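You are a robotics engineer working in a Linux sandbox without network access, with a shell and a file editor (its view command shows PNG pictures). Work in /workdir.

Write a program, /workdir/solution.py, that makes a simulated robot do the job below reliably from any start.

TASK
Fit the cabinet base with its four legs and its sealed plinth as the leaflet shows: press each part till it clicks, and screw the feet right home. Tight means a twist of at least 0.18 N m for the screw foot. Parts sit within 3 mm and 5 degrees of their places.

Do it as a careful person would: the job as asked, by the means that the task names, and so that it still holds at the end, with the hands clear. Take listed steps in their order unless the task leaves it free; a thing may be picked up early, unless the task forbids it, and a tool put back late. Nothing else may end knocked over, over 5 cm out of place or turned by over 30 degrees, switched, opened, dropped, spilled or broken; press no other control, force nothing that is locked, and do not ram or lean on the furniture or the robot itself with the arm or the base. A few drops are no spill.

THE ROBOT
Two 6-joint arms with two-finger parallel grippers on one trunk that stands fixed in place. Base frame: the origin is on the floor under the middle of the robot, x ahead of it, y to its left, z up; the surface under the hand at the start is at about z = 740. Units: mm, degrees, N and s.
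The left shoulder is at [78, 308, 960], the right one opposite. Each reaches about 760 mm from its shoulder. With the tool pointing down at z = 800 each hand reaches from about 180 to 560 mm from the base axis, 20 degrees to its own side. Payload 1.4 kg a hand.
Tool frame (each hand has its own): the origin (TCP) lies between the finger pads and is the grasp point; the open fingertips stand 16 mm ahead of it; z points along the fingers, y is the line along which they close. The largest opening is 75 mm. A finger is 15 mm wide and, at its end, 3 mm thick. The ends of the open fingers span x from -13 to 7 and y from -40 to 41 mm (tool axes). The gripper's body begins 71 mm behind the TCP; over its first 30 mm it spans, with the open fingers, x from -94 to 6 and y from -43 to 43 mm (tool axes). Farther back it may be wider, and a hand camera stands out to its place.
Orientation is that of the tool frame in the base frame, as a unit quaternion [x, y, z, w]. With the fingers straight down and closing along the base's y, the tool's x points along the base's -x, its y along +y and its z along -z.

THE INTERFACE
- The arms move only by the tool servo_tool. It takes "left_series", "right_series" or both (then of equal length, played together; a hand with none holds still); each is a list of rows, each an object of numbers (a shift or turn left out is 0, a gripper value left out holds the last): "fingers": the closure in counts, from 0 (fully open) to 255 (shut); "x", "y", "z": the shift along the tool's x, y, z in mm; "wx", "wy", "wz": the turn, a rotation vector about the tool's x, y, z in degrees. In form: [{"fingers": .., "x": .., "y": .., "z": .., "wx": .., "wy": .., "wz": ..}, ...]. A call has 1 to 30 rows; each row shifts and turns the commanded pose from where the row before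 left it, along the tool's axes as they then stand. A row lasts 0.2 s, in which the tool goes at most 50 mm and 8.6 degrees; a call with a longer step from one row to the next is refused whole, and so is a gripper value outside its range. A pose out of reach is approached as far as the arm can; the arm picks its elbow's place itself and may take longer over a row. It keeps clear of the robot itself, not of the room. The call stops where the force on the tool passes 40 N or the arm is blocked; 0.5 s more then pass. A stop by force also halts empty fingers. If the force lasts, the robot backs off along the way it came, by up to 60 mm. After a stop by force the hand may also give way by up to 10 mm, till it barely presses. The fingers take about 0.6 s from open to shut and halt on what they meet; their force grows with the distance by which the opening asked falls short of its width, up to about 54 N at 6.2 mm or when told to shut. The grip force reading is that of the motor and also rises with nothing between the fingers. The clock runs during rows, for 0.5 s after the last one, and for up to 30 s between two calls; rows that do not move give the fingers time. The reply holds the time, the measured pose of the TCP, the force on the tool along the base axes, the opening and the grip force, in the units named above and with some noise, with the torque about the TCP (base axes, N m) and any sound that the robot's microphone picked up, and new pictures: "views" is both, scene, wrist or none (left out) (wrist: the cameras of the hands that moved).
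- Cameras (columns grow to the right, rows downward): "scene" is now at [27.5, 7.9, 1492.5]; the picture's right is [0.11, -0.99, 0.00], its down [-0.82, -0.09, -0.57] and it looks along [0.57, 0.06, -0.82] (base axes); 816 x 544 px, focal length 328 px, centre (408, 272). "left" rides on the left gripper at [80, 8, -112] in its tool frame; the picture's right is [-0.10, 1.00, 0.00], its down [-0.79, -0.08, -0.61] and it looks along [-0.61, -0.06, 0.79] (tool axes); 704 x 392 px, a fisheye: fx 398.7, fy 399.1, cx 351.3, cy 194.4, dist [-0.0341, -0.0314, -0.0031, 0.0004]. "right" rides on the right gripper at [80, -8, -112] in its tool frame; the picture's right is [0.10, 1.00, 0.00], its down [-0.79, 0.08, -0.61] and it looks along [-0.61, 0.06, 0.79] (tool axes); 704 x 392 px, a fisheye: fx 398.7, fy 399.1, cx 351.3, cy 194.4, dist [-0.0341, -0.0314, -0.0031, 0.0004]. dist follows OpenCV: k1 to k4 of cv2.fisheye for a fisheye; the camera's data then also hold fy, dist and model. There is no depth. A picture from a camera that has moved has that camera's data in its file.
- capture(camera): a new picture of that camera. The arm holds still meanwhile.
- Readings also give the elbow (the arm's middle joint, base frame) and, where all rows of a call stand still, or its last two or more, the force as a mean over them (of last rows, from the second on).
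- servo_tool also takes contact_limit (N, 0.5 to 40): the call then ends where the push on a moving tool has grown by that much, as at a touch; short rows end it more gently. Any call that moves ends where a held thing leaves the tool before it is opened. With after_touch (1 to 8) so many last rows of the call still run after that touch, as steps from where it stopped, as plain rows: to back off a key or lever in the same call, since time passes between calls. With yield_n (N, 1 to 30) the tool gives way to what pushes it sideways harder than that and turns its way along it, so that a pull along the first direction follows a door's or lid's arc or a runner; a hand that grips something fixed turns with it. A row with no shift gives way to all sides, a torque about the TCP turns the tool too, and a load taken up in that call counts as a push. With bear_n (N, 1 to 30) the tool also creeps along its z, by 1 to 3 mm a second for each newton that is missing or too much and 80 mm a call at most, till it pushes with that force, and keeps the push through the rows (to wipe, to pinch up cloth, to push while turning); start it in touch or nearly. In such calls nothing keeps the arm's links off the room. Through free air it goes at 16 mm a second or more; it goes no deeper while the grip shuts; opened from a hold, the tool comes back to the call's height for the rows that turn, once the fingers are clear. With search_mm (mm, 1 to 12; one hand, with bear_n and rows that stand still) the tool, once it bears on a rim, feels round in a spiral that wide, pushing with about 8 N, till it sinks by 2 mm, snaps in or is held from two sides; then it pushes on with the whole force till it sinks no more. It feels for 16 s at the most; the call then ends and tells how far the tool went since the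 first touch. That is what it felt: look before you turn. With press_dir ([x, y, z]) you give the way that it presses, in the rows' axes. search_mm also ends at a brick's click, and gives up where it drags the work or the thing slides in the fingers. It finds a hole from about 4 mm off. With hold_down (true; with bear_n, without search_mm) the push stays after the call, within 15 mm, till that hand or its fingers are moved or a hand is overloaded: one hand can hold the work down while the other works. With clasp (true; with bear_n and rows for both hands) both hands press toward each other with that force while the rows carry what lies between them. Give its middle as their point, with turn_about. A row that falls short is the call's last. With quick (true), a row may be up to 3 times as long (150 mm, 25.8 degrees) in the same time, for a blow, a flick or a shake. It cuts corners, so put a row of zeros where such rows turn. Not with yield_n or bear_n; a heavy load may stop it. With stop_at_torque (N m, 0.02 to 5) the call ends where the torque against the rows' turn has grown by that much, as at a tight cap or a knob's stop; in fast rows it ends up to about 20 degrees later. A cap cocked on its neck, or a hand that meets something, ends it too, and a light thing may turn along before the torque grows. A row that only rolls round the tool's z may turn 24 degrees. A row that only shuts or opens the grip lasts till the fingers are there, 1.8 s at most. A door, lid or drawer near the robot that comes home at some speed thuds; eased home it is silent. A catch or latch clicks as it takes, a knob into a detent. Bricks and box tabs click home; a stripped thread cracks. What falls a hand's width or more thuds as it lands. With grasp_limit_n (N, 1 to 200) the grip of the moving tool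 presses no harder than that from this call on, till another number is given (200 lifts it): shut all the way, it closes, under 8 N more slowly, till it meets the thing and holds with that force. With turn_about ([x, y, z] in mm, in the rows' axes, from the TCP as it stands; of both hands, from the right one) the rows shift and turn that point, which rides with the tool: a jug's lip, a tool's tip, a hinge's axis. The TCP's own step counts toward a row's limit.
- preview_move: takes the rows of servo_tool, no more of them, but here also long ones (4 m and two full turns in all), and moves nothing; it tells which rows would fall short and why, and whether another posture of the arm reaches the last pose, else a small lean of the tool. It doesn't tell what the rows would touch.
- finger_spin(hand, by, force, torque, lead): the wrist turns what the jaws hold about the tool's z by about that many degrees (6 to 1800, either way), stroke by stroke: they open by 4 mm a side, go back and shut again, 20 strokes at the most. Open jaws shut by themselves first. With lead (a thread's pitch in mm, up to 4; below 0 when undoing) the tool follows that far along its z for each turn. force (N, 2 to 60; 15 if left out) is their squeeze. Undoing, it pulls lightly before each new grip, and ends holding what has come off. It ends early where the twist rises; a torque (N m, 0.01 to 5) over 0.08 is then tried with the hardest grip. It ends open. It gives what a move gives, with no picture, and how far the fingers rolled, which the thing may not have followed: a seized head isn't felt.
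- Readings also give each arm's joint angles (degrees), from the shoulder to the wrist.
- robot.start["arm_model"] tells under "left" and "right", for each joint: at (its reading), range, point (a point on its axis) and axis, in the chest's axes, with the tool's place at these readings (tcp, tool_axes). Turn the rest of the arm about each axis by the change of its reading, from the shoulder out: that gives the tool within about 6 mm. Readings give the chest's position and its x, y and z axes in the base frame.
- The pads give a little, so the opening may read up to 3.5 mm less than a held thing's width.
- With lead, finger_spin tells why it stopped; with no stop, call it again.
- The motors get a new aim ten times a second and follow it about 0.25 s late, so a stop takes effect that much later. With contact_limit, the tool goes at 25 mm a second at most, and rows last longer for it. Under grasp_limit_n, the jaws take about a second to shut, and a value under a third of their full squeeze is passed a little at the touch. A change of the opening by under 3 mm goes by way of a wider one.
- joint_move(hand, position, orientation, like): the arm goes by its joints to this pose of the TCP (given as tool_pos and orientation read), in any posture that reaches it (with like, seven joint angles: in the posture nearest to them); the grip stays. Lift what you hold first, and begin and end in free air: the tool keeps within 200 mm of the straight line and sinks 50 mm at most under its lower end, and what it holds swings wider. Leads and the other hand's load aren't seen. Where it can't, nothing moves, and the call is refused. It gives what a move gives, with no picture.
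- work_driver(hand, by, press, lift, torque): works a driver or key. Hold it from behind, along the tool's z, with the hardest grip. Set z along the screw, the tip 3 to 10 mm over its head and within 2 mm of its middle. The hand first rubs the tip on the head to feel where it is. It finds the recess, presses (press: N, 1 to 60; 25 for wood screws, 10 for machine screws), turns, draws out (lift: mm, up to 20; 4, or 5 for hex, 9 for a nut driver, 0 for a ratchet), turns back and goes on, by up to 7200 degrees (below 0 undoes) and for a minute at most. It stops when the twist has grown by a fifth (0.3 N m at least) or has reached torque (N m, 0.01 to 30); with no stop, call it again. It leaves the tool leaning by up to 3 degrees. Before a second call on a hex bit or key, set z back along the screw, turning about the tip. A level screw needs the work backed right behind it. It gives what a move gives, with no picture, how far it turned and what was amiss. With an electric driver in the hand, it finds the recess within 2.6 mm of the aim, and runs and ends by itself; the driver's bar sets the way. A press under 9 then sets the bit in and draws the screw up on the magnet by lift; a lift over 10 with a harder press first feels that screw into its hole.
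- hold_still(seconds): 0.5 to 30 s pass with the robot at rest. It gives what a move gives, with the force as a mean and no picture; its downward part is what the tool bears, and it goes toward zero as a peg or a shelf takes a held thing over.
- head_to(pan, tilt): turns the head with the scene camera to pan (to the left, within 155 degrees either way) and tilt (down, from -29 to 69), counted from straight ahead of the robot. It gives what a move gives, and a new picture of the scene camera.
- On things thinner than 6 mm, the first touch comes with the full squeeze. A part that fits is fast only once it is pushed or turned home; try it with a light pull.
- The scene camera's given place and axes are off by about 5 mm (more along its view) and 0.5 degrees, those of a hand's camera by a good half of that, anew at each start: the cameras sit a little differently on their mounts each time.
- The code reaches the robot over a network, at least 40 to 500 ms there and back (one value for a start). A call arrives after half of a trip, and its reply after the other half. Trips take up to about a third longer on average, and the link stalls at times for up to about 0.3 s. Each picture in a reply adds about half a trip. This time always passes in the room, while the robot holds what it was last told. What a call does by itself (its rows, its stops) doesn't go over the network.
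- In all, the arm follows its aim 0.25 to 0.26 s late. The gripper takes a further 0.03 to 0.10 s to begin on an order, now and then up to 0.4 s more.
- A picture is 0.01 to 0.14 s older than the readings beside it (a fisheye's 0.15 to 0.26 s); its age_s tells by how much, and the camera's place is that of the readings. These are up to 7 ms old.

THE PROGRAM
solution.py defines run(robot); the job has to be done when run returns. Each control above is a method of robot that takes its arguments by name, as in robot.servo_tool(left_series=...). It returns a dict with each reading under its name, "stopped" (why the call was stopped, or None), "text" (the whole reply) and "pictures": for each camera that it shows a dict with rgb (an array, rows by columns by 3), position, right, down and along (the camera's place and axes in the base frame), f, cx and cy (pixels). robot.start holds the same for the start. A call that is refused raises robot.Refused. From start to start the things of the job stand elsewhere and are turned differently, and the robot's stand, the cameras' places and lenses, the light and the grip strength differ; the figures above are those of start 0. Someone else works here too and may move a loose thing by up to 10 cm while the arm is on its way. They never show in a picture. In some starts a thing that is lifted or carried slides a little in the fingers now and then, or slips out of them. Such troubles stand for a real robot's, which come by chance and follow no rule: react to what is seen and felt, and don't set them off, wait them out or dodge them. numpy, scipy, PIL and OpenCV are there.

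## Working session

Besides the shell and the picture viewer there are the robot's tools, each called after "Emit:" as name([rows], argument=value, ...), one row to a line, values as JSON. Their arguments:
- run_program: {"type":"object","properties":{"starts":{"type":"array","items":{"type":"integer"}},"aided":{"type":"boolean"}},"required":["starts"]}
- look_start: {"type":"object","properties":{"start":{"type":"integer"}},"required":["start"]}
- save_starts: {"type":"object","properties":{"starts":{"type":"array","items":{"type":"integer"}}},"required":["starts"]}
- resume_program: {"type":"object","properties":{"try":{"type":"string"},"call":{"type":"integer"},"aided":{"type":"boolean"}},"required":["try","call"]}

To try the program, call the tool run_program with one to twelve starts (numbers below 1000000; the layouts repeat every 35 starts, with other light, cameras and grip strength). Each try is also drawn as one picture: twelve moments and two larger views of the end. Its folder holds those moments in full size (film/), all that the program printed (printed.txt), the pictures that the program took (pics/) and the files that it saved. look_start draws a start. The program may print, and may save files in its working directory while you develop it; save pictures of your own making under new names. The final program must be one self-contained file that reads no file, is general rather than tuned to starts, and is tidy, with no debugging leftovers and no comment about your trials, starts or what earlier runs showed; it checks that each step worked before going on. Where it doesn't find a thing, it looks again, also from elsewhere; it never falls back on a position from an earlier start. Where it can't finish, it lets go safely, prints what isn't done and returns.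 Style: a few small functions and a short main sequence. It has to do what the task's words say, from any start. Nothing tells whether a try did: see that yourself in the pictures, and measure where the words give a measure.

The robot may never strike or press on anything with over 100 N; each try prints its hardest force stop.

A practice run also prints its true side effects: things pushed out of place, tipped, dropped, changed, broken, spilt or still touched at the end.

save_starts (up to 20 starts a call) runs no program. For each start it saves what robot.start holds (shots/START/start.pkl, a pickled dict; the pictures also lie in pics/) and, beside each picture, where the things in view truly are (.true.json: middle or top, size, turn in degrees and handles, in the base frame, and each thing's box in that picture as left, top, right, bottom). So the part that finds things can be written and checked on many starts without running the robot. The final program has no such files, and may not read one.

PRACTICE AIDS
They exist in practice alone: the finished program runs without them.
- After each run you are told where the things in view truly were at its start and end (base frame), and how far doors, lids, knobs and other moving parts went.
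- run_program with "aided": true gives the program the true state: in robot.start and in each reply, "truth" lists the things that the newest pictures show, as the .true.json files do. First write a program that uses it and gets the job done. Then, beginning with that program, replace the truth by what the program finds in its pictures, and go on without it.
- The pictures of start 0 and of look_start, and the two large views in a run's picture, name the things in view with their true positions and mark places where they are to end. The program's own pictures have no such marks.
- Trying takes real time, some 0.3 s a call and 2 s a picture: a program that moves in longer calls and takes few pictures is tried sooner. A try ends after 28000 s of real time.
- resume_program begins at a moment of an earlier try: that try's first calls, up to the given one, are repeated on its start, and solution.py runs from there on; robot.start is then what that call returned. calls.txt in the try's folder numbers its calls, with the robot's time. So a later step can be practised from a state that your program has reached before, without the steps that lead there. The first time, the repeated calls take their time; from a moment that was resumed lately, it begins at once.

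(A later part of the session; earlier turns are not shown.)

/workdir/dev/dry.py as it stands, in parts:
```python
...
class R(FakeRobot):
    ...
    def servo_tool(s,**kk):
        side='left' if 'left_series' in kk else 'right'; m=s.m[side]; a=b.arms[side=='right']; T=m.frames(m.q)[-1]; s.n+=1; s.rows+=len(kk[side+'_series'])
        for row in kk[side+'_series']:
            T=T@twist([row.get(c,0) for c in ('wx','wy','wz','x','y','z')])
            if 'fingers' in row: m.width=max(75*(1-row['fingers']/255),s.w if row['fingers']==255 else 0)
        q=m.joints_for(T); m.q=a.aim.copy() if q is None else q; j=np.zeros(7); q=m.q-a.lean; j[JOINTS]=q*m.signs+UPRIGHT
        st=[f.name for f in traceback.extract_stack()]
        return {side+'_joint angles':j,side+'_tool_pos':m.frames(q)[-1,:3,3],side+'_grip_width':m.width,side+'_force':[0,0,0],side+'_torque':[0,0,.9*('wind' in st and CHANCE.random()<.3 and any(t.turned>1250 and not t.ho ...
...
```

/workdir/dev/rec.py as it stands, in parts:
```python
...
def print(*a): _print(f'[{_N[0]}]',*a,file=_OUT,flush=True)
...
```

```bash
cd /workdir; cat src/l_main.py; cat src/g_survey.py
```

```text
# ---------------------------------------------------------------- the job

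PATIENCE = 20   # how many setbacks are put up with


def set_up(bench):
    """Finds the panel, calibrates on it and notes what the hands have to keep off."""
    bench.things, bench.scene_error = bench.all(STAND), np.eye(4)
    for arm in bench.arms:
        park(bench, arm)
    scene = bench.scene()
    seen = find_panel(scene)
    if seen is None:
        bench.robot.head_to(pan=CHANCE.uniform(-15, 15), tilt=CHANCE.uniform(50, 65))
        raise Setback("the base panel is not to be seen")
    bench.panel = Thing(PANEL, seen, np.eye(4))
    bench.things.append(bench.panel)
    calibrate(bench, scene)
    scene = overview(bench)
    seen = find_panel(scene)
    if seen is None or apart(seen, bench.panel.T) > 8:
        raise Setback("the base panel has been moved")
    find_furnishings(bench, scene)


def choose(bench, shape):
    """Shares the loose parts of a kind out among their seats; gives the next part and its seat, each
    with the ways to hold the part there.  Tall parts go to the least handy seats first, and
    a part that is hard to get at comes last."""
    things = [thing for thing in bench.all(shape) if thing.seat is None]
    seats = [seat for seat in SEATS[shape] if not any(thing.seat is seat for thing in bench.all(shape))]
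    if not things:
        raise Setback(f"no {shape.name} is to be seen")
    now = [ways_to_hold(bench, thing, thing.T) for thing in things]
    astray = [thing for thing in things if (abs(carry(inv(bench.panel.T), thing.at)) < 140).all()]
    then = [ways_into(bench, (astray + things)[0], seat) for seat in seats]
    costs = np.array([[min(cheapest(first, second)[0], 300) if first else -10 * len(second) for second in then]
                      for first in now])
    order = min(permutations(range(len(seats)), len(things)), key=lambda order: costs[range(len(things)), order].sum())
    pairs = [(things[i] not in astray, not now[i], len(then[k]) * (-1 if shape is SOCKET else 1), i, k)
             for i, k in enumerate(order) if then[k]]
    print('choose', shape.name, costs.round().tolist(), [len(w) for w in now], [len(w) for w in then], order)  #DBG
    if not pairs:
        raise Setback(f"the place for a {shape.name} cannot be reached")
    *_, i, k = min(pairs)
    return things[i], now[i], seats[k], then[k]


def slide_panel(bench, arm):
    """Slides the panel by the held socket, if some of its seats are too far from the robot or too near it."""
    holes, plinth = (carry(bench.panel.T, places)[:, 0] for places in (HOLES, PLINTH))
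    wanted = max(235 - holes.min(), 0) + min(515 - plinth.max(), 545 - holes.max(), 0)
    rim, way, step = carry(bench.panel.T, PANEL.points * [1, 1, 0] - 5 * Z), 0, 5 * np.sign(wanted)
    fitted = [thing for thing in bench.things if thing.seat is not None]

    def gap(way):
        return bench.clearance(np.c_[rim + way * X, 0 * rim[:, 0]], fitted)

    while abs(way) < abs(wanted) and gap(way + step) > min(6, gap(0) - 2) and awkwardness(
            bench, arm, shift((way + step) * X) @ arm.tool, 60, [bench.panel], 50) < 100:
        way += step
    if abs(way) > 20:
        arm.relax()
        before = arm.tool
        arm.move(shift(way * X) @ before, 5, load=0)
        bench.move_panel(level(arm.tool @ inv(before) @ bench.panel.T, TABLE + 18))
        print('drawn', wanted, way, untwist(bench.panel.T), arm.force, arm.torque)  #DBG


def finish(bench, arm, place):
    """Presses the held part home and lets go of it; a leg's part has to click, any other is looked at."""
    thing = arm.held
    if press_home(bench, arm, place, 0) and thing.shape is SOCKET:
        slide_panel(bench, arm)
    if not thing.shape.rings:
        centre(bench, arm, place)
    let_go(arm)
    if not (thing.clicks > 0 if thing.shape in LEGS else looks_home(bench, arm, thing)):
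        raise Setback(f"a {thing.shape.name} is not quite home")
    thing.T, thing.home = bench.panel.T @ thing.seat, True


def insert(bench, arm, seat):
    """Puts the held part into a seat; a foot is only started in its thread."""
    thing, place = arm.held, hover(bench, arm, seat)
    thing.seat = seat
    (hook_on if thing.shape is STRIP else enter)(bench, arm, place)
    return let_go(arm) if thing.shape is FOOT else finish(bench, arm, place)


def put_in(bench, shape):
    """Picks a loose part up so that it can go into its seat, and puts it in."""
    for _ in range(6):
        thing, now, seat, then = choose(bench, shape)
        hold = cheapest(now, then)[1]
        if hold:
            break
        regrip(bench, thing, now, then)
    else:
        raise Setback(f"no grip was found for a {shape.name}")
    (arm, grip), thing.T = hold, now[hold][1]
    print('plan', shape.name, arm.side, seat[:2, 3], 'pitch', round(180 - tilt(grip.T)), grip.T[:3, 3], grip.width)  #DBG
    pick_up(bench, arm, thing, grip)
    thing.tried += (hold,)
    insert(bench, arm, seat)


def put_right(bench, thing):
    """Presses a part again that is not home yet; a loose part of the plinth is lifted and put in anew."""
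    ways = ways_into(bench, thing, thing.seat, rise=50)
    if not ways:
        raise Setback(f"the {thing.shape.name} cannot be reached")
    (arm, grip), (_, same) = min(ways.items(), key=lambda way: way[1][0])
    symmetry, thing.tried = inv(bench.panel.T @ thing.seat) @ same, ((arm, grip),)
    approach(bench, arm, shift((thing.at - same[:3, 3]) * Z) @ same, grip)
    post_watcher(bench, arm, thing, same @ grip.T)
    thing.home = looks_home(bench, arm, thing) and thing.shape not in LEGS
    if thing.home:
        return
    thing.T = pose(same[:3, :3], thing.at) if thing.shape in LEGS else thing.T @ symmetry
    take_hold(bench, arm, thing, grip)
    if thing.shape in LEGS or thing.clicks > 0:
        return finish(bench, arm, thing.seat @ symmetry)
    arm.move(above(arm.tool, DEPTH[thing.shape] + 25 - offset(bench, arm, thing.seat @ symmetry)[2]), 5)
    insert(bench, arm, thing.seat)


def fit_next(bench, shape):
    """Takes the next step with the parts of a kind."""
    thing = next((thing for thing in bench.all(shape) if thing.seat is not None and not thing.home), None)
    if thing is None:
        put_in(bench, shape)
    elif shape is FOOT:
        screw_home(bench, thing)
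    else:
        put_right(bench, thing)


def holds_loose(bench, arm):
    """Whether a hand still holds its part, and that part is not fast in its seat."""
    if arm.held is None or abs(arm.width - arm.span) > 5:
        return False
    return arm.held.seat is None or not (resists_pull(bench, arm) if arm.held.shape is FOOT else arm.clicks > 0)


def free_hands(bench):
    """Puts down what the hands still hold, and parks them."""
    for arm in sorted(bench.arms, key=lambda arm: arm.held is not None):
        thing = arm.held
        arm.send([])
        if holds_loose(bench, arm):
            arm.relax()
            withdraw(arm, 50 + 25 * (thing.shape is CLIP))
            put_aside(bench, arm)
        elif thing or arm.tool[2, 3] < TABLE + 140:
            let_go(arm)
            if thing and thing.seat is None:
                bench.lose(thing)
        park(bench, arm)


def unfinished(bench):
    return [shape for shape, seats in SEATS.items() if sum(thing.home for thing in bench.all(shape)) < len(seats)]


def work(bench):
    """Goes on with the job from where it stands."""
    if not bench.all(TRAY):
        set_up(bench)
    free_hands(bench)
    while unfinished(bench):
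        shape = unfinished(bench)[0]
        take_stock(bench, shape)
        checkpoint(bench)  #DBG
        fit_next(bench, shape)
        for thing in bench.all(*unfinished(bench)[:1]):   # a long part is looked for anew when its turn comes
            if thing.shape is not shape and not thing.shape.rings and thing.seat is None:
                bench.things.remove(thing)


def run(robot):
    bench = Bench(robot)
    bench = resume(robot, bench)  #DBG
    for _ in range(PATIENCE):
        try:
            work(bench)
            break
        except (Setback, robot.Refused, ValueError) as setback:
            print("Setback:", setback)
            print(traceback.format_exc().count('File'), [f.name for f in traceback.extract_tb(setback.__traceback__)])  #DBG
    for _ in range(3):
        with suppress(Setback, robot.Refused):
            free_hands(bench)
            break
    left = ", ".join(shape.name for shape in unfinished(bench))
    print(f"Not done: {left}" if left else "The legs and the plinth are fitted.")
# ---------------------------------------------------------------- finding the large things

def best_boxes(plan, height, length, width, count):
    """The poses of the level rectangles of a plan view that stand out most from all round them."""
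    plan, long, wide, best = cv2.pyrDown(np.float32(plan)), round(length / CELL / 2), round(width / CELL / 2), []
    for angle in np.arange(0, 180, 1.5):
        warp = cv2.getRotationMatrix2D((225, 106), angle, 1) + [[0, 0, 25], [0, 0, 144]]
        turned = cv2.warpAffine(plan, warp, (500, 500), borderMode=cv2.BORDER_REPLICATE)
        sides, ends = cv2.blur(turned, (long, 3)), cv2.blur(turned, (3, wide))
        score = (cv2.blur(turned, (long, wide | 1))
                 - np.maximum(*(np.roll(sides, way * (wide // 2 + 3), 0) for way in (-1, 1))) * 0.8
                 - sum(np.roll(ends, way * (long // 2 + 2), 1) for way in (-1, 1)) * 0.1)
        for _ in range(count):
            _, top, _, at = cv2.minMaxLoc(score)
            best.append((-top, angle, plan_points(2 * cv2.invertAffineTransform(warp) @ [*at, 1], height)))
            cv2.circle(score, at, 35, -1, -1)
    poses = []
    for _, angle, centre in sorted(best, key=lambda box: box[0]):
        if all(norm(centre - T[:3, 3]) > width + 30 for T in poses):
            poses.append(shift(centre) @ turn(Z * (90 - angle)))
    return poses[:count]


def opened(mask, size):
    return cv2.morphologyEx(np.uint8(mask), cv2.MORPH_OPEN, np.ones((size, size)))


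def grey_map(bench, view):
    """How much each pixel has the colour of the grey parts (0 to 1)."""
    warmth, brightness = view.tones(bench.bare)
    return (np.clip((-0.04 - warmth) / 0.05, 0, 1) * (warmth > -0.35) * (brightness < 1.3)).astype(np.float32)


def overview(bench):
    """A scene picture of the table's top alone, with the arms out of the way."""
    for arm in bench.arms:
        park(bench, arm)
    scene = bench.scene()
    warmth, brightness = scene.tones(bench.panel.at + disc(100, 4) * [2, 7, 0])
    plain = plan_view(scene, np.float32((abs(cv2.blur(warmth, (3, 3))) < 0.04) & (brightness > 0.6)), TABLE) > 0.5
    cells = patches(opened(plan_view(scene, warmth, TABLE) > 0, 5) | opened(plain, 9), 5000)
    points = [plan_points(patch, TABLE) for patch in cells]
    points = np.vstack([patch for patch in points if norm(patch.mean(0) - bench.panel.at) < 650])
    (x0, y0, _), (x1, y1, _) = np.percentile(points, (0.2, 99.5), axis=0)
    bench.table = np.array([(x0, y0, TABLE), (x0, y1, TABLE), (x1, y1, TABLE), (x1, y0, TABLE)])
    scene.free *= cv2.fillConvexPoly(0 * scene.free, np.int32(scene.project(bench.table)), 1)
    bare = plan_points(CELLS, TABLE)[::5, ::5][plain[::5, ::5]]
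    bench.bare = bare[scene.sees(bare)]
    return scene


def find_furnishings(bench, scene):
    """Finds the two trays and the leaflet, which the hands have to keep off."""
    warmth, brightness = scene.tones(bench.bare)
    from_panel = PANEL.distance(carry(inv(bench.panel.T), plan_points(CELLS, TABLE)))
    brown = np.clip((warmth - 0.02) / 0.06, 0, 1) + 0.6 * grey_map(bench, scene) * (brightness < 0.95) * scene.free
    trays = best_boxes(plan_view(scene, brown, TABLE + 25) * (from_panel < 260), TABLE + 25, 320, 160, 2)
    bench.things += [Thing(TRAY, fit([scene], TRAY, T, (0.1, 0.1, 3, 9, 9, 0.1), (4, 3, 2)).T) for T in trays]
    paper = plan_view(scene, scene.free * (warmth < -0.08) * (brightness > 1), TABLE) * (from_panel > 25)
    for cells in patches(cv2.blur(paper, (7, 7)) > 0.45, 3000):
        points = plan_points(cells, TABLE)
        a, b = (points[np.argmin(points @ [1, side, 0])] for side in (-0.6, 0.6))
        if norm(a - b) > 300:
            bench.things.append(Thing(LEAFLET, aligned((a + b) / 2, Z, np.cross(a - b, Z))))


def unexplained(view, things):
    """A mask of the pixels that show none of these things."""
    rest = copy(view)
    rest.free = np.ones_like(view.free)
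    for thing in things:
        rest.hide(carry(thing.T, thing.shape.points), 1)
    return rest.free


def find_long(bench, scene, shape):
    """Where the scene picture has the board, by its pale top edge, or the grey strip."""
    warmth, brightness = scene.tones(bench.bare)
    if shape is STRIP:
        feature, height, size = grey_map(bench, scene) * (brightness > 0.35), 8, (324, 20)
    else:
        feature, height, size = np.clip(brightness - 6 * warmth - 1, 0, 0.7) * (brightness > 1), 96, (320, 16)
    known = [thing for thing in bench.things if thing.home] + bench.all(LEAFLET) * (shape is STRIP)
    feature = np.where(scene.free, feature * unexplained(scene, known), feature.max())
    T = best_boxes(plan_view(scene, feature, TABLE + height), TABLE + height, *size, 1)[0]
    return T @ shift(-46 * Z * (shape is BOARD))


# ---------------------------------------------------------------- finding the parts

WANTED = {SOCKET: 4, TUBE: 4, CLIP: 2, FOOT: 4, BOARD: 1, STRIP: 1}
SPINS = [turn(Z * angle) for angle in range(0, 360, 15)]
LEANS = [turn(Z * 137.5 * k) @ tipped(np.degrees(np.arccos(1 - k / 40))) for k in range(81)]
ON_EDGE = [tipped(90, -8.4), tipped(90, -90)]   # the two ways in which a clip can stand
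TIPPED = [spin @ stance for spin in SPINS for stance in ON_EDGE + [tipped(32, roll) for roll in (-90, 0, 90)]]


def dark_map(bench, view):
    return grey_map(bench, view) * np.clip((0.85 - view.tones(bench.bare)[1]) / 0.2, 0, 1)


def cream_map(bench, view):
    """The pixels of narrow pale things, as the clips are."""
    warmth, brightness = view.tones(bench.bare)
    size = int(18 * view.focal[0] / (view.T[2, 3] - TABLE))
    around = cv2.morphologyEx(brightness, cv2.MORPH_OPEN, np.ones((size, size)))
    return cv2.dilate(np.float32((warmth < -0.01) & (brightness > np.maximum(around + 0.3, 1.05))), None)


LEGS = [SOCKET, TUBE, FOOT]
COLOURS = {SOCKET: dark_map, TUBE: dark_map, FOOT: dark_map, CLIP: cream_map}


def spots(bench, views, colour, least, unseen=0.3):
    """The places where the pictures show a colour that no known thing explains, the clearest first.
    What no picture shows counts as having the colour to some degree."""
    cells = plan_points(CELLS[::3, ::3], TABLE + 28)
    on_table = ((cells > bench.table[0]) & (cells < bench.table[2] - 40))[..., :2].all(2)
    handy = np.clip((950 - np.min([norm(cells - arm.base, axis=2) for arm in bench.arms], 0)) / 330, 0, 1)
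    handy *= on_table & (bench.clearance(np.dstack([cells, 0 * handy])[:, :, None], bench.all(TRAY)) > 5)
    screens = [thing for thing in bench.things if thing.shape not in (TRAY, colour is dark_map and PANEL)]
    total, weight = 0.01 * unseen, 0.01
    for view in views:
        pixels, eye = view.project(cells), view.T[:3, 3]
        clear = on_table & view.sees(cells) & (unit(eye - cells)[..., 2] > 0.5)
        clear[clear] = unscreened(eye, view.on_level(pixels[clear], TABLE), screens)
        total, weight = total + clear * sample(colour(bench, view), pixels), weight + clear
    plan, found = cv2.blur(handy * total / weight, (5, 5)), []
    while plan.max() > least:
        at = cv2.minMaxLoc(plan)[3]
        found.append(cells[at[::-1]])
        cv2.circle(plan, at, 8, 0, -1)
    return found


def look_over(bench, arm, points):
    """Hand pictures in which each of the points shows from near by, from two directions."""
    points, screens = np.reshape(points, (-1, 3)), bench.all(BOARD, LEAFLET, STAND, TUBE)
    postures = [q for point in points for q in vantages(bench, arm, point, (210, 270, 340))]
    if not postures:
        return []
    blank, sights, merits, views = arm.look(), [], [], []
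    blank.free = cv2.erode(blank.free, np.ones((75, 75)))
    for q in postures:
        blank.T = arm.camera_at(q)
        sight = blank.T[:3, 3] - points
        clear = np.mean([unscreened(blank.T[:3, 3], points - down * Z, screens) for down in (0, 22)], 0) ** 2
        sights.append(unit(sight))
        merits.append(clear * blank.sees(points) * np.clip((420 - norm(sight, axis=1)) / 200, 0, CHANCE.uniform(0.7, 1)))
    sights, merits, wanted = np.array(sights), np.array(merits), np.full(len(points), 1.4)
    while (merits @ wanted).any():
        k = np.argmax(merits @ wanted / (150 + norm(postures - arm.q, axis=1)))
        try:
            travel(bench, arm, postures[k], OPEN)
            views.append(arm.look())
            wanted = np.maximum(wanted - np.maximum(merits[k], 0.4) * (merits[k] > 0), 0)
            merits[((sights * sights[k]).sum(2) > np.cos(np.radians(28))) & (merits[k] > 0)] = 0
        except Setback:
            merits[k] = 0
    print('looked', arm.side, len(points), len(postures), len(views), wanted)  #DBG
    park(bench, arm)
    return views


def views_of(views, point, screens, count):
    """The views that show the surroundings of a point best."""
    def merit(view):
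        around, eye = point + disc(20, 10), view.T[:3, 3]
        return np.mean(view.sees(around) & unscreened(eye, around, screens)) ** 2 / norm(eye - point)

    return [view for view in sorted(views, key=merit)[-count:] if merit(view) > 1 / 700]


def standing(shape, T, point):
    """The pose with these axes that rests on the level of a point."""
    return pose(T[:3, :3], point - (shape.points @ T[2, :3]).min() * Z)


def tint(bench, views, colour, screens):
    """Gives each view a map: 1 where it shows a colour, -1 where not, 0 where a known part is in the way."""
    parts = [thing for thing in screens if thing.shape in WANTED]
    for view in views:
        view.colour = (2 * colour(bench, view) - 1) * view.free * unexplained(view, parts)


def coverage(view, points, moves):
    """For each move of a solid's points: how much more of its outline is filled with the colour than not."""
    bins = np.int32(view.project(points) * norm(points.mean(0) - view.T[:3, 3]) / view.focal[0] / 4) @ [1, 1000]
    points = points[np.unique(bins, return_index=True)[1]]
    return sample(view.colour, view.project(points @ moves[:, :3, :3].swapaxes(1, 2) + moves[:, None, :3, 3])).sum(1)


def guesses(views, shape, stances, moves, screens, count=1):
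    """The likeliest poses of a shape, by colour and by edges, among some stances with small moves."""
    grid = CHANCE.uniform(shape.points.min(0), shape.points.max(0), (15000, 3))
    bulk, found = grid[shape.distance(grid) < 0], []
    fillings = [sum(coverage(view, carry(T, bulk), moves) for view in views) / 100 for T in stances]
    for filled, T in sorted(zip(fillings, stances), key=lambda pair: pair[0].max())[-30:]:
        best = moves[np.argsort(-filled)[:40]]
        found += [(score + filled.max(), T) for score, T in likeliest(views, shape, T, best, 3, count, screens)]
    return [T for _, T in sorted(found, key=lambda guess: -guess[0])[:6]]


def agree(views, shape, T, screens):
    """Fits a pose to views that are a little out of register: to each by itself, and then to the fits."""
    lean, scatter = 8 if shape in LEGS or tilt(T) > 15 else 0.5, np.diag([0.4, 0.4, 0.4, 2, 2, 2]) ** 2
    for reaches in (7, 5, 3), (4, 3, 2):
        starts = [slide(view, shape, T, 2 * reaches[0], 2, screens)[1] for view in views]
        fits = [fit([view], shape, start, (lean, lean, 8, 6, 6, 6), reaches, screens, T)
                for view, start in zip(views, starts)]
        weights = [inv(inv(found.information) + scatter) * (found.support + 0.01) ** 2 for found in fits]
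        T = T @ twist(solve(sum(weights), sum(weight @ untwist(inv(T) @ found.T) for weight, found in zip(weights, fits))))
    return T


def telling(view, shape, T):
    """How much a view counts: a clip that is seen edge on would fit any straight edge."""
    return min(abs(unit(view.T[:3, 3] - T[:3, 3]) @ T[:3, 2]) / 0.5, 1) ** 2 if shape is CLIP else 1


def borne_out(views, shape, poses, screens):
    """The best fit of some poses to several views, and its support."""
    best = 0, None
    for k, T in enumerate(poses):
        if k == 0 or 0.05 * k + 0.18 < best[0] < 0.7:
            T = agree(views, shape, T, screens)
            starts = {view: slide(view, shape, T, 7, 1.5, screens)[1] for view in views}
            supports = [fit([view], shape, starts[view], (1, 1, 1, 2, 2, 2), (4, 2), screens).support for view in views]
            seen, whole = ([len(seen_edges(view, shape, T, some)) * telling(view, shape, T) for view in views]
                           for some in (screens, ()))
            support = np.dot(supports, seen) / max(sum(seen), 0.7 * sum(whole), 180)
            best = (support, Thing(shape, T)) if support > best[0] else best
    return best


def identify(bench, views, point, shapes, stances):
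    """The support for the part that the nearest views show at a point, and that part."""
    screens = bench.around(Thing(TUBE, shift(point)))
    tall = [thing for thing in screens if thing.shape not in (TRAY, PANEL)]
    views, found = views_of(views, point, screens, 3), [(0, None)]
    identify.views = views  #DBG
    moves = np.array([shift(step + up * Z) for step in disc(32, 4) for up in range(0, 25, 6)])
    tint(bench, views, COLOURS[shapes[0]], screens)
    for shape in shapes * (len(views) > 1):
        poses = [standing(shape, stance, np.r_[point[:2], TABLE]) for stance in stances]
        support, thing = borne_out(views, shape, guesses(views, shape, poses, moves, tall, 1 + 5 // len(poses)), screens)
        if thing:
            support *= 0.82 if shape is FOOT and tilt(thing.T) < 20 else 1   # a plain disc fits easily
            found.append((support - max(apart(resting(bench, thing).T, thing.T) - 10, 0) / 25, thing))
    return max(found, key=lambda item: item[0])


def ends_of(thing):
    return [carry(thing.T, (x, 0, thing.shape.top + 22)) for x in (-150, 150)]


def hooks_shown(views, T, screens):
    """How much darker than the board's face the views are where a pose has the plates of its hooks."""
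    plates, score = np.array(list(product((-121, -109, 109, 121), (-10,), (14, 21, 28)))), 0
    for view in views:
        seen, eye = slide(view, BOARD, T, 5, 1.5, screens)[1], view.T[:3, 3]
        hooks, face = carry(seen, plates), carry(seen, plates * [0.7, 1, 1])
        dark, pale = (sample(view.rgb, view.project(points)).sum(1) + 1 for points in (hooks, face))
        clear = view.sees(hooks) & view.sees(face) & unscreened(eye, hooks, screens) & unscreened(eye, face, screens)
        score += clear * np.maximum(unit(hooks - eye) @ T[:3, 1], 0) @ np.clip(0.75 - dark / pale, -0.25, 0.25)
    return score


def refine_long(bench, scene, views, thing):
    """Fits the board or the strip to near views of its ends; forgets it where they do not show it."""
    bench.things.remove(thing)
    views = list({view: 0 for end in ends_of(thing) for view in views_of(views, end, bench.things, 2)})
    moves = [twist([0, 0, *move]) for move in product((-2, -1, 0, 1, 2), range(-44, 45, 4), range(-12, 13, 3), (0,))]
    moves = thing.T @ moves @ inv(thing.T)
    if len(views) < 2:
        return
    if thing.shape is STRIP:
        tint(bench, views, grey_map, bench.things)
        sight = scene.T[:3, 3] - thing.at
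        on_tray = shift(25 * sight / sight[2]) @ thing.T
        poses = guesses(views, STRIP, [thing.T, on_tray], moves, bench.things, 5)
    else:
        poses = [[T for _, T in likeliest(views, BOARD, thing.T @ way, moves, 3, 3)] for way in SPINS[::12]]
        print('hooks', [round(hooks_shown([scene, *views], some[0], bench.things), 2) for some in poses])  #DBG
        poses = max(poses, key=lambda some: hooks_shown([scene, *views], some[0], bench.things))
    support, found = borne_out(views, thing.shape, poses, bench.things)
    print('long', thing.shape.name, round(support, 2), found and untwist(found.T)); refine_long.views = views  #DBG
    if support > 0.3:
        bench.things.append(resting(bench, found))


def resting(bench, thing):
    """Lifts a thing that seems to lie in the table or, with what is too wide for the holes, in a tray."""
    points = thing.shape.points
    wide = carry(thing.T, points[norm(points[:, :2], axis=1) > 17])
    depths = [-TRAY.distance(carry(inv(tray.T), wide)).min() - tilt(thing.T) / 2.5
              for tray in bench.all(TRAY) if tilt(thing.T) < 10]
    return Thing(thing.shape, shift(max(0, TABLE - carry(thing.T, points)[:, 2].min() - 0.5, *depths) * Z) @ thing.T)


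def lacking(bench, shape):
    return WANTED[shape] - sum(thing.shape is shape for thing in bench.things)


def name_parts(bench, scene, views, points, enough):
    """Adds the small parts that the views show near these points, the upright and clear ones first."""
    for kinds, stances, least in ((LEGS, SPINS[:1], 0.62), ([CLIP], SPINS, 0.6), (LEGS, SPINS[:1], 0.58),
                                  (LEGS, LEANS, enough), ([CLIP], TIPPED, enough + 0.1)):
        def vacant(point, room):
            return all(norm(thing.at - point) > room for thing in bench.things if thing.shape.rings)

        shapes = [shape for shape in kinds if lacking(bench, shape)]
        places = [point for point in (shapes and spots(bench, [scene, *views], COLOURS[shapes[0]], 0.33))
                  if vacant(point, 38) and norm(points - point, axis=1).min() < 55]
        found = [identify(bench, views, point, shapes, stances)
                 for point in places[:4 + sum(lacking(bench, shape) for shape in shapes)]]
        for support, thing in sorted(found, key=lambda item: -item[0]):
            if thing: print('part', thing.shape.name, round(support, 2), thing.at, round(tilt(thing.T)), support > least)  #DBG
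            if support > least and lacking(bench, thing.shape) and vacant(thing.at, 25):
                bench.things.append(resting(bench, thing))


def suspects(bench, views, least, unseen):
    colours = {colour: 0 for shape, colour in COLOURS.items() if lacking(bench, shape)}
    return [point for colour in colours for point in spots(bench, views, colour, least, unseen)]


def search(bench, scene, views, points, enough):
    """Adds near views of some points, and of the long parts if they are lacking; notes what these show."""
    long = [Thing(shape, find_long(bench, scene, shape)) for shape in (BOARD, STRIP) if lacking(bench, shape)]
    bench.things += long
    points = [end for thing in long for end in ends_of(thing)] + points()
    for arm in bench.arms:
        views += look_over(bench, arm, [point for point in points if point[1] * arm.outward > 0])
    for thing in long:
        refine_long(bench, scene, views, thing)
    if points:
        name_parts(bench, scene, views, np.array(points), enough)


def survey(bench):
    """Looks for the parts whose places are not known, in likely places first and then in hidden ones."""
    scene, views = overview(bench), []
    search(bench, scene, views, lambda: suspects(bench, [scene], 0.55, 0.3), 0.57)
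    search(bench, scene, views, lambda: suspects(bench, [scene], 0.36, 0.3), 0.49)
    hidden = sorted(suspects(bench, [scene, *views], 0.33, 1), key=lambda point: norm(point - bench.lost_at))
    for k in range(0, len(hidden), 12):
        if any(lacking(bench, shape) for shape in COLOURS):
            search(bench, scene, views, lambda: hidden[k:k + 12], 0.43)


def missing(bench, scene):
    """The loose parts that a scene picture ought to show and does not."""
    def gone(thing):
        points = carry(thing.T, 0.7 * thing.shape.points)
        return (scene.sees(points).all() and sample(COLOURS[thing.shape](bench, scene), scene.project(points)).mean() < 0.2
                and unscreened(scene.T[:3, 3], points, bench.around(thing)).mean() > 0.6)

    return [thing for thing in bench.all(*COLOURS) if thing.seat is None and gone(thing)]


def panel_moved(bench, scene):
    """The panel's pose in a scene picture, if that is not where it is thought to be."""
    poses = [level(T, TABLE + 18) for T in (bench.panel.T, find_panel(scene)) if T is not None]
    seen = best_fit(fit([scene], PANEL, T, (0.3, 0.3, 2, 3, 3, 1), (3, 2), bench.all(BOARD, *LEGS)) for T in poses)
    moved = seen.support > 0.55 and abs(carry(seen.T, HOLES) - carry(bench.panel.T, HOLES)).max() > 5
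    if moved: print('panel moved', seen.support, untwist(inv(bench.panel.T) @ seen.T))  #DBG
    return [seen.T] if moved else []


def take_stock(bench, shape):
    """Checks that the panel and the loose parts are where they were, and finds those that are not.
    What seems amiss while the arms are in the way is looked at again without them."""
    scene = bench.scene()
    if panel_moved(bench, scene) or missing(bench, scene):
        scene = overview(bench)
        for T in panel_moved(bench, scene):
            bench.move_panel(T)
        for thing in missing(bench, scene):
            print('gone', thing.shape.name, thing.at)  #DBG
            bench.lose(thing)
    none_left = all(thing.home for thing in bench.all(shape))
    if none_left and bench.searched and shape in LEGS:   # one may have been taken for another kind
        bench.things = [thing for thing in bench.things if thing.seat is not None or thing.shape not in LEGS]
    if none_left or not bench.searched:
        survey(bench)
        bench.searched = True
```

```bash
cd /workdir; cat src/i_insert.py; cat src/e_bench.py; cat dev/lib.py | head -70
```

```text
# ---------------------------------------------------------------- putting a part in its seat

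PLINTH = [93.3 * Y]
SEATS = {shape: [shift(place + height * Z) for place in places] for shape, height, places in (   # in the leaflet's order
    (SOCKET, 6.5, HOLES), (TUBE, 45, HOLES), (CLIP, 36, HOLES[:2]), (FOOT, 82, HOLES),
    (BOARD, 46, PLINTH), (STRIP, 91, PLINTH))}
DEPTH = {SOCKET: 11, TUBE: 17, CLIP: 55.5, FOOT: 21.5, BOARD: 13.5, STRIP: 8}   # how far a part goes in
FIRST_TURN = 40   # how far a foot is turned to start its thread


def offset(bench, arm, seat):
    """How far the held thing's lower end is from its place in the seat."""
    tip = arm.held.shape.bottom * Z
    return carry(arm.tool @ arm.grip, tip) - carry(bench.panel.T @ seat, tip)


def landmarks(bench, arm, view, screens):
    """What a view shows of the panel and of the leg nearest to a hand, or of all legs once they are
    finished, as one shape."""
    hole = min(carry(bench.panel.T, HOLES), key=lambda hole: norm(hole - arm.tool[:3, 3]))
    parts = [part for part in bench.all(*LEGS) if part.home]
    if len(parts) < sum(len(SEATS[shape]) for shape in LEGS):
        parts = [part for part in parts if norm(part.at - hole) < 60]
    edges = [seen_edges(view, part.shape, bench.panel.T @ part.seat, set(screens) - {part})[::step]
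             for part, step in [(bench.panel, 1), *product(parts, [1 + len(parts) // 4])]]
    return Shape("landmarks", boxes=PANEL.boxes, step=99, marks=moved_edges(np.vstack(edges), inv(bench.panel.T)))


def panel_in(bench, arm, view):
    """The panel's pose as a view of an arm's work has it; a view that shows little of it may leave it as it is."""
    if arm.held:
        arm.held.T = arm.tool @ arm.grip
    screens = [thing for thing in bench.around(bench.panel) if thing.shape not in (TRAY, LEAFLET)]
    found = fit([view], landmarks(bench, arm, view, screens), bench.panel.T, (0.3, 0.3, 0.5, 3, 3, 1),
                (12, 8, 5, 3, 2), prior=level(bench.panel.T, TABLE + 18))
    show('t', view, [(landmarks(bench, arm, view, screens), found.T)]); print('  panel', round(found.support, 2), found.count, untwist(inv(bench.panel.T) @ found.T))  #DBG
    if found.support > 0.42:
        return found.T
    if found.count > 70:
        raise Setback("the panel is not where it was")
    return bench.panel.T


def look_at_work(bench, arm):
    """The views of a working hand and of one that watches it, brought into register on the panel."""
    views = [arm.look()]
    bench.move_panel(panel_in(bench, arm, views[0]))
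    if bench.other(arm).watching:
        views.append(arm.hide_in(bench.other(arm).look()))
        views[1].T = bench.panel.T @ inv(panel_in(bench, arm, views[1])) @ views[1].T
    return views


def post_watcher(bench, arm, thing, goal):
    """Takes the other hand, if it can, to where it best sees what a hand on its way to a goal sees worst:
    how far along that hand's line of sight a thing is from the panel."""
    watcher, screens = bench.other(arm), bench.around(thing)
    blank, frame = watcher.look(), aligned(thing.at, Z, arm.tool[:3, 1])

    def merit(q):
        view = copy(blank)
        view.T, view.free = watcher.camera_at(q), cv2.erode(blank.free, np.ones((25, 25)))
        sets = seen_edges(arm.hide_in(view), thing.shape, thing.T, screens), seen_edges(view, PANEL, bench.panel.T, [thing])
        shown, panel = ((edge_slopes(view, edges, frame)[:, 3] ** 2).sum() for edges in sets)
        return min(shown, 200) * min(panel, 50) * min(len(sets[1]), 100)

    points = [thing.at - 20 * Z] if thing.shape.rings else carry(thing.T, np.outer((-130, 0, 130), X))
    planned = [arm.joints_for(above(goal, up)) for up in (0, 40)]
    postures = [q for point in points
                for q in vantages(bench, watcher, point, (230, 300, 380), 35, range(-40, 41, 20), planned)]
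    for q in sorted(postures, key=merit)[:-9:-1]:
        with suppress(Setback):
            print('watch', len(postures), q, round(merit(q)), carry(inv(thing.T), watcher.camera_at(q)[:3, 3]))  #DBG
            travel(bench, watcher, q, OPEN)
            watcher.watching = True
            return


def cramped(arm, T):
    """Whether the command for a hard press from a tool pose would lie in the robot's stand."""
    q = arm.reach(T)
    balls = arm.balls(q + arm.lead_for(q, 30 * Z, -12 * Z), 40)
    return (STAND.distance(balls[:, :3]) - balls[:, 3]).min() < -4


def ways_into(bench, thing, seat, holds=None, rise=0):
    """The ways to hold a thing in a seat; the hand's camera has to look down on a tube or a clip."""
    shape, rise = thing.shape, max(rise, DEPTH[thing.shape] + 25)
    ways = ways_to_hold(bench, thing, bench.panel.T @ seat, rise, holds, FIRST_TURN * (shape is FOOT))
    return {(arm, grip): (cost + 40 * (shape in (SOCKET, TUBE) and cramped(arm, T @ grip.T)), T)
            for (arm, grip), (cost, T) in ways.items() if (T @ grip.T)[2, 0] > {TUBE: -0.8, CLIP: -0.9}.get(shape, -1)}


def hover(bench, arm, seat):
    """Brings the held thing above its seat; gives the handiest of the seat's equivalent poses."""
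    thing, hold = arm.held, (arm, Grip(inv(arm.grip), arm.width, 0))
    ways = ways_into(bench, thing, seat, [hold])
    if not ways:
        raise Setback(f"the {thing.shape.name} sits badly in the fingers")
    place, height = ways[hold][1], DEPTH[thing.shape] + 25
    goal = arm.joints_for(shift(height * Z) @ place @ shift(15 * Y * (thing.shape is BOARD)) @ inv(arm.grip), 1)
    travel(bench, arm, arm.reach(above(place @ inv(arm.grip), height)) if goal is None else goal)
    seat, thing.T = inv(bench.panel.T) @ place, arm.tool @ arm.grip
    if not thing.shape.rings and not bench.other(arm).watching:
        post_watcher(bench, arm, thing, place @ inv(arm.grip))
    check_grip(bench, arm, look_at_work(bench, arm))
    return seat


def misfit(bench, arm, seat):
    """How far sideways of their places the held thing's ends are."""
    shape = arm.held.shape
    ends = [shape.bottom * Z] if shape.rings else [115 * X, -115 * X]
    return norm((carry(arm.tool @ arm.grip, ends) - carry(bench.panel.T @ seat, ends))[:, :2], axis=1).max()


def poise(bench, arm, place):
    """Brings the held thing by sight to a pose in the panel's frame."""
    for _ in range(5):
        arm.hop(bench.panel.T @ place @ inv(arm.grip))
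        if misfit(bench, arm, place) < 1.2:
            check_grip(bench, arm, look_at_work(bench, arm))
        state(bench, arm, place, 'poised')  #DBG
        if misfit(bench, arm, place) < 0.9:
            return


def enter(bench, arm, seat):
    """Dips the held thing into the seat's mouth, trying round about it until it slips in."""
    shape, depth, clicks = arm.held.shape, DEPTH[arm.held.shape], arm.clicks
    for k in range(12):
        poised = shift((depth + 4) * Z + carry(turn(Z * 137.5 * k), np.sqrt(max(k - 1, 0)) * X)) @ seat
        poise(bench, arm, poised)
        arm.move(shift(-(9 + offset(bench, arm, poised)[2]) * Z) @ arm.tool, 1.5, load=0)
        state(bench, arm, seat, f'dip {k}')  #DBG
        arm.send([arm.aim + arm.lead_for(arm.q, carry(arm.grip, shape.bottom * Z), -3 * Z)])
        state(bench, arm, seat, f'bear {k}')  #DBG
        *aside, height = offset(bench, arm, seat)
        sunk = height < depth - 4 and norm(aside) < (4 if shape.rings else 7)
        if thread_takes(bench, arm) if shape is FOOT else arm.clicks > clicks or sunk:
            return
        arm.relax()
        if k == 0 and not bench.other(arm).watching:
            post_watcher(bench, arm, arm.held, bench.panel.T @ seat @ inv(arm.grip))
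    raise Setback(f"the {shape.name} does not go in")


def push(bench, arm, seat, force):
    """Bears down on the held thing with a force, following it down."""
    height = max(offset(bench, arm, seat)[2] - 3, 0)
    q = arm.reach(shift(height * Z) @ bench.panel.T @ seat @ inv(arm.grip))
    arm.send([q + arm.lead_for(q, carry(arm.grip, arm.held.shape.bottom * Z), -force * Z)] * 2)
    state(bench, arm, seat, f'push {force}')  #DBG


def press_home(bench, arm, seat, clicks):
    """Presses harder and harder until there are more than so many clicks, or the thing is at its stop."""
    if offset(bench, arm, seat)[2] > 12:
        arm.move(shift(5 * Z) @ bench.panel.T @ seat @ inv(arm.grip), 5, load=0)
    for force in range(4, 13 if arm.held.shape in (CLIP, BOARD) else 29, 4):
        if arm.clicks <= clicks:
            push(bench, arm, seat, force)
    return arm.clicks > clicks


def looks_home(bench, arm, thing):
    """Sees where a thing is in its seat, and whether that is right home."""
    views, shape, screens = look_at_work(bench, arm), thing.shape, bench.around(thing)
    home, fits = bench.panel.T @ thing.seat, []
    moves = [shift(up * Z + aside) for up in np.arange(-1, DEPTH[shape] + 2)
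             for aside in ([0] if shape.rings or len(views) == 1 else disc(8, 2))]
    spread = (0.3, 0.3, 5, 0.5, 0.5, 4) if shape.rings else (1, 1, 0.5, len(views), len(views), 3)
    for angle in range(-180, 180, 6) if shape is CLIP else [0]:
        for _, T in likeliest(views, shape, home @ turn(Z * angle), moves, 2, 1, screens):
            fits.append((fit(views, shape, T, spread, (5, 3, 2), screens), 1 if angle else 1.06))
    found = max(fits, key=lambda item: (item[0].support - 0.3) * item[0].count * item[1])[0]
    [show(f'f{k}', v, [(shape, found.T)]) for k, v in enumerate(views)]; print('  inspect', shape.name, round(found.support, 2), found.count, untwist(inv(home) @ found.T), tr(shape, home[:3, 3]))  #DBG
    if found.support < 0.33:
        if len(views) > 1 and thing.clicks < 1:
            raise bench.lose(thing)
        thing.T = home
        return thing.clicks > 0
    thing.T, (_, slope, yaw, along, across, height) = found.T, untwist(inv(home) @ found.T)
    if shape.rings:
        return height < 2.2 and abs(yaw) * (shape is CLIP) < 2
    down = thing.clicks > 0 if shape is STRIP else height + 2 * abs(slope) < 3.5
    return down and abs(across) < 3.2 and (abs(along) < 2 or len(views) == 1)


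# ---------------------------------------------------------------- the bench: keeping clear

READY = np.array([0, 0, 15, 65, 0, 0.0])    # a posture with the hand high above the bench
STRETCHED = np.array([-180, -180, -55, -180, -70, -180])   # no route goes below these joint angles
CHANCE = np.random.default_rng(0)


class Bench:
    """The arms and what is known of the things around them."""

    def __init__(self, robot):
        self.robot = robot
        self.arms = [Arm(robot, "left"), Arm(robot, "right")]
        self.things = [Thing(STAND, np.eye(4))]
        self.panel = None
        self.table, self.bare = None, None    # the table's corners, and the points of it that lie bare
        self.scene_error = np.eye(4)
        self.lost_at = TABLE * Z + 400 * X    # where a thing was last missed
        self.searched = False                 # whether it has been looked for since
        self.failed_grasps = []               # the tool poses at which a hand did not get hold

    def other(self, arm):
        return self.arms[arm is self.arms[0]]

    def all(self, *shapes):
        return [thing for thing in self.things if thing.shape in shapes]

    def around(self, thing):
        """The other things that may hide some of this one."""
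        return [other for other in self.things
                if other is not thing and apart(other.T, thing.T) < other.shape.radius + thing.shape.radius + 100]

    def lose(self, thing, why="is not where it was"):
        """Forgets a thing that was missed; one that has been put in its seat only at the third time."""
        thing.misses += 1
        if thing.seat is None or thing.misses > 2:
            self.things.remove(thing)
            self.lost_at, self.searched = thing.at, False
        return Setback(f"the {thing.shape.name} {why}")

    def clearance(self, balls, ignore=()):
        """For each set of balls, the gap to the table and to the things on it."""
        balls = np.array(balls)
        gaps = np.minimum(balls[..., 2] - TABLE, BODY.distance(balls[..., :3])) - balls[..., 3]
        for thing in self.things:
            if thing in ignore or any(thing is arm.held for arm in self.arms):
                continue
            near = norm(balls[..., :3] - thing.at, axis=-1) < thing.shape.radius + 70
            if near.any():
                gap = thing.shape.distance(carry(inv(thing.T), balls[near][:, :3])) - balls[near][:, 3]
                gaps[near] = np.minimum(gaps[near], gap)
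        return gaps.min(-1)

    def move_panel(self, T):
        change = T @ inv(self.panel.T)
        for thing in self.things:
            if thing.seat is not None:
                thing.T = change @ thing.T

    def scene(self):
        view = View(self.robot.capture(camera="scene")["pictures"]["scene"])
        view.T = view.T @ self.scene_error
        for arm in self.arms:
            arm.hide_in(view)
        view.hide(STAND.points, 4)
        return view


def gap_between(some, others):
    return (norm(some[..., None, :3] - others[:, :3], axis=-1) - some[..., 3:] - others[:, 3]).min((-1, -2))


def loaded_balls(arm, q, opening):
    """The arm's balls, with those of the thing that it holds."""
    balls = arm.balls(q, opening)
    if arm.held is None:
        return balls
    points = arm.held.shape.points
    points = carry(arm.tool_at(q) @ arm.grip, points[::max(3, len(points) // 150)])
    return np.vstack([balls, np.c_[points, np.full(len(points), 2)]])


def joint_path(start, goal, step):
    count = int(np.max(abs(goal - start) * [1.4, 1.4, 1, 0.8, 0.7, 0.6]) / step) + 2
    share = np.arange(1, count + 1) / count
    return list(start + np.outer(share - np.sin(2 * np.pi * share) / 9, goal - start))


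def ways_up(arm, q):
    """This posture and some above it."""
    T = arm.tool_at(q)
    inward = unit((arm.base - T[:3, 3]) * [1, 1, 0])
    raised = [arm.joints_for(shift(up * Z + back * inward) @ T, 1)
              for up, back in ((50, 0), (50, 30), (110, 0), (110, 50), (160, 100))]
    ready = [np.r_[q[0], READY[1:5], q[5]], np.r_[q[0], -20, 25, 50, 0, q[5]]]
    return [q] + [posture for posture in raised if posture is not None] + ready


def ways_round(arm, start, goal):
    """Some random postures on the first half of a way."""
    postures = start + np.outer(CHANCE.uniform(0, 0.6, 10), goal - start) + CHANCE.normal(0, 14, (10, 6))
    return list(np.clip(postures - [0, 10, 0, 0, 0, 0], np.maximum(arm.limits[0] + 4, STRETCHED), arm.limits[1] - 4))


def route(bench, arm, goal, opening):
    """A short route by way of two postures that keeps clear of everything."""
    other = bench.other(arm)
    other_balls = loaded_balls(other, other.q, other.width)[::-2]

    def gaps(path):
        balls = np.array([loaded_balls(arm, q, opening) for q in path])
        return np.minimum(bench.clearance(balls), gap_between(balls[:, ::-2], other_balls))

    def wanted_gap(q):
        T = arm.tool_at(q)
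        return min(18, *(gap - 3 + apart(T, end) / 9 for end, gap in ends))

    def clear(a, b):
        path = joint_path(a, b, 3)
        return all((gaps(part) > [wanted_gap(q) for q in part]).all() for part in (path[::-5], path))

    ends = list(zip((arm.tool_at(arm.q), arm.tool_at(goal)), gaps([arm.q, goal])))
    exits, entries, new_exits, new_entries = [], [], ways_up(arm, arm.q), ways_up(arm, goal)
    for _ in range(12):
        new_exits = [q for q in new_exits if len(exits) < 12 and clear(arm.q, q)]
        new_entries = [q for q in new_entries if len(entries) < 20 and clear(goal, q)]
        entries += new_entries
        routes = [[arm.q, a, b, goal] for a, b in [*product(new_exits, entries), *product(exits, new_entries)]]
        for stops in sorted(routes, key=lambda stops: norm(np.diff(stops, axis=0), axis=1).sum()):
            if clear(*stops[1:3]):
                return stops
        exits += new_exits
        new_exits, new_entries = ways_round(arm, arm.q, goal), ways_round(arm, goal, arm.q)
    raise Setback(f"no clear route for the {arm.side} arm")


def travel(bench, arm, goal, opening=None):
    """Takes the arm through free air to these joint angles."""
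    stops = route(bench, arm, goal, max(arm.width, opening or 0))
    step, arm.watching = 4.5 if arm.held else 7, False
    arm.follow([q for a, b in zip(stops, stops[1:]) if a is not b for q in joint_path(a, b, step)], opening)


def park(bench, arm):
    goal = READY + [75 * arm.outward, 0, 0, 0, 0, 0]
    if abs(goal - arm.q).max() > 5:
        travel(bench, arm, goal)


def vantages(bench, arm, point, distances, gap=30, leans=(-25, 0, 25), planned=()):
    """Postures in free air from which the hand's camera looks at a point; they also keep clear
    of the postures planned for the other arm."""
    other, postures = bench.other(arm), []
    other_balls = np.vstack([loaded_balls(other, q, other.width) for q in (other.q, *planned) if q is not None])
    for yaw, pitch, lean, distance in product(range(-150, 151, 30), (-15, 5, 25), leans, distances):
        T = shift(point) @ downward(yaw, pitch) @ turn(X * lean)
        q = arm.joints_for(T @ shift(distance * np.array([0.42, 0, -0.9]) - arm.mount[:3, 3]), 6)
        if q is not None and arm.tool_at(q)[2, 3] > TABLE + 125:
            balls = arm.balls(q, OPEN)
            if min(bench.clearance(balls), gap_between(balls, other_balls)) > gap:
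                postures.append(q)
    return postures


import glob,sys,pickle,json,os
os.environ['OMP_NUM_THREADS']='1'; os.environ['OPENBLAS_NUM_THREADS']='1'
sys.path.insert(0,'/workdir/dev')
for _f in sorted(glob.glob('/workdir/src/*.py')): exec(compile(open(_f).read(),_f,'exec'))
from mont import montage
np.set_printoptions(precision=2,suppress=True,linewidth=200)
def loadpic(f):
    d=json.load(open(f[:-4]+'.json')); d['rgb']=cv2.imread(f)[...,::-1]; return View(d)
def draw(view,items,size=300,gamma=.6,pad=1.25,flip=True,screens=()):
    px=[view.project(seen_edges(view,s,T,screens)[:,:3]) for s,T in items]
    a=np.vstack(px)
    if not len(a): a=np.array([[0,0],[700,390.]])
    c=(a.min(0)+a.max(0))/2; r=max(10,(a.max(0)-a.min(0)).max()/2*pad); k=size/2/r*(-1 if flip and view.lens is not None else 1)
    M=np.array([[k,0,size/2-k*c[0]],[0,k,size/2-k*c[1]]])
    im=(view.rgb[...,::-1]/255)**gamma*255; im[view.free<.5,0]+=40
    im=np.ascontiguousarray(np.clip(cv2.warpAffine(np.float32(im),M,(size,size),flags=cv2.INTER_CUBIC),0,255).astype(np.uint8))
    for p,col in zip(px,[(0,0,255),(0,255,0),(255,255,0),(0,255,255)]*9):
        for u in p@M[:,:2].T+M[:,2]: cv2.circle(im,tuple(int(x*8) for x in u),7,col,-1,cv2.LINE_AA,3)
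    return im
class FakeRobot:
    def __init__(s,k): s.start=pickle.load(open(f'/workdir/shots/{k}/start.pkl','rb'))
def runviews(R):
    L,V=pickle.load(open(R+'/log.pkl','rb'))
    fs=sorted([f for f in glob.glob(R+'/pics/*.png') if 'scene' not in f and not os.path.basename(f).startswith('000')],key=lambda f:int(os.path.basename(f).split('_')[0]))
    fs=fs[-len(V):]
    for f,v in zip(fs,V): v['f']=f
    return L,V
def getview(v,arm=None):
    w=loadpic(v['f']); w.q=v['q']; w.n=v['n']
    if arm: arm.register(w,v['w'])
    return w
def replay(R,side):
    """yield (call no, aim, q, reply) by integrating rows"""
    k=int(R.split('start')[1].split('_')[0]); L,V=pickle.load(open(R+'/log.pkl','rb')); a=Arm(FakeRobot(k%35),side); T=a.frames(a.q)[-1]
    for i,(n,kk,r) in enumerate(L):
        if n=='servo_tool' and side+'_series' in kk:
            for row in kk[side+'_series']: T=T@twist([row.get(c,0) for c in ('wx','wy','wz','x','y','z')])
            a.read(r); yield i+1,a.joints_for(T),a.q.copy(),r,a
def loadbench(statefile):
    S=pickle.load(open(statefile,'rb')); k=int(statefile.split('start')[1].split('/')[0].split('_')[0]); b=Bench(FakeRobot(k%35)); sh={s.name:s for s in globals().values() if isinstance(s,Shape)}
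    b.things=[mkthing(sh[n],T,f) for n,T,f in S['things']]; b.panel=[t for t in b.things if t.shape is PANEL][0]; b.scene_error=S['scene_error']; b.__dict__.update(S.get('extra',{}))
    for a,d in zip(b.arms,S['arms']):
        a.__dict__.update(d); a.held=None if d['held'] is None else b.things[d['held']]
    return b
def viewsof(R,b):
    L,V=runviews(R); D={v['n']:v for v in V}
    return (lambda n: getview(D[n],b.arms[D[n]['side']=='right'])),D
def show(*a,**k): pass
def mkthing(s,T,f):
    if not isinstance(f,tuple): f=(np.eye(4) if s is PANEL else None,False)
    return Thing(s,T,f[0] if f[0] is None or s is PANEL else min(SEATS[s],key=lambda x:apart(x,f[0])),f[1])
```

```bash
cd /workdir; cat runs/038_start139/printed.txt | head -40; wc -l runs/038_start139/calls.txt; sed -n '105,125p' runs/038_start139/calls.txt | cut -c1-260; echo ...; tail -45 runs/038_start139/calls.txt | cut -c1-300; ls runs/039_start143 runs/040*
```

```text
Setback: the leg socket does not go in
Setback: the right arm was kept short of its aim
Setback: the right arm was kept short of its aim
Setback: the right arm was kept short of its aim
Setback: the right arm was kept short of its aim
Setback: the right arm was kept short of its aim
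Setback: the right arm was kept short of its aim
Setback: the right arm was kept short of its aim
Setback: the right arm was kept short of its aim
Setback: the right arm was kept short of its aim
Setback: the right arm was kept short of its aim
Setback: the right arm was kept short of its aim
Setback: the right arm was kept short of its aim
Setback: the right arm was kept short of its aim
Setback: the right arm was kept short of its aim
Setback: the right arm was kept short of its aim
Setback: the right arm was kept short of its aim
Setback: the right arm was kept short of its aim
Setback: the right arm was kept short of its aim
Setback: the right arm was kept short of its aim
Not done: leg socket, leg tube, plinth clip, screw foot, plinth board, sealing strip
253 runs/038_start139/calls.txt
105 289.1 s capture
106 295.2 s servo_tool
107 295.4 s capture
108 298.6 s servo_tool
109 301.4 s servo_tool
110 301.6 s capture
111 304.8 s servo_tool
112 305.0 s capture
113 307.5 s servo_tool
114 308.6 s servo_tool
115 309.9 s servo_tool
116 310.1 s capture
117 318.0 s servo_tool
118 321.1 s servo_tool
119 324.0 s servo_tool
120 326.9 s servo_tool
121 329.8 s servo_tool
122 332.7 s servo_tool
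123 335.6 s servo_tool
124 338.7 s servo_tool
125 339.8 s servo_tool
...
209 536.8 s servo_tool
210 538.7 s servo_tool
211 540.0 s servo_tool
212 540.9 s servo_tool
213 542.0 s servo_tool
214 542.9 s servo_tool
215 544.0 s servo_tool
216 544.9 s servo_tool
217 546.0 s servo_tool
218 547.0 s servo_tool
219 548.2 s servo_tool
220 549.0 s servo_tool
221 550.2 s servo_tool
222 551.1 s servo_tool
223 552.3 s servo_tool
224 553.2 s servo_tool
225 554.4 s servo_tool
226 555.3 s servo_tool
227 556.4 s servo_tool
228 557.3 s servo_tool
229 558.5 s servo_tool
230 559.4 s servo_tool
231 560.6 s servo_tool
232 561.5 s servo_tool
233 562.6 s servo_tool
234 563.5 s servo_tool
235 564.6 s servo_tool
236 565.6 s servo_tool
237 566.7 s servo_tool
238 567.6 s servo_tool
239 568.8 s servo_tool
240 569.6 s servo_tool
241 570.8 s servo_tool
242 571.6 s servo_tool
243 572.7 s servo_tool
244 573.6 s servo_tool
245 574.8 s servo_tool
246 575.6 s servo_tool
247 576.7 s servo_tool
248 577.6 s servo_tool
249 578.8 s servo_tool
250 579.6 s servo_tool
251 580.8 s servo_tool
252 581.7 s servo_tool
253 583.0 s servo_tool
runs/039_start143:
calls.txt
d0102_p.jpg
d0110_h0.jpg
d0112_h0.jpg
d0112_t.jpg
d0115_h0.jpg
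d0115_t.jpg
d0117_h0.jpg
d0117_t.jpg
d0119_h0.jpg
d0119_t.jpg
film
film.png
log.pkl
log.txt
pics
printed.txt
solution.py
state0100.pkl
state0129.pkl

runs/040_start139:
calls.txt
film
film.png
log.pkl
log.txt
pics
printed.txt
solution.py
```

```bash
cd /workdir; cat > solution.py <<'EOF'
def run(robot):
    print(robot.start["text"])
    r = robot.servo_tool(right_series=[{"x": 0.0}]); print(r["text"])
    r = robot.servo_tool(right_series=[{"z": -15.0}]*3, views="scene"); print(r["text"])
    r = robot.servo_tool(left_series=[{"z": -15.0}]*3); print(r["text"])
    try:
        r = robot.joint_move(hand="right", position=[250,-450,1000], orientation=[0,1,0,0]); print(r["text"])
    except robot.Refused as e: print("refused", e)
EOF
```

```text
(no output)
```

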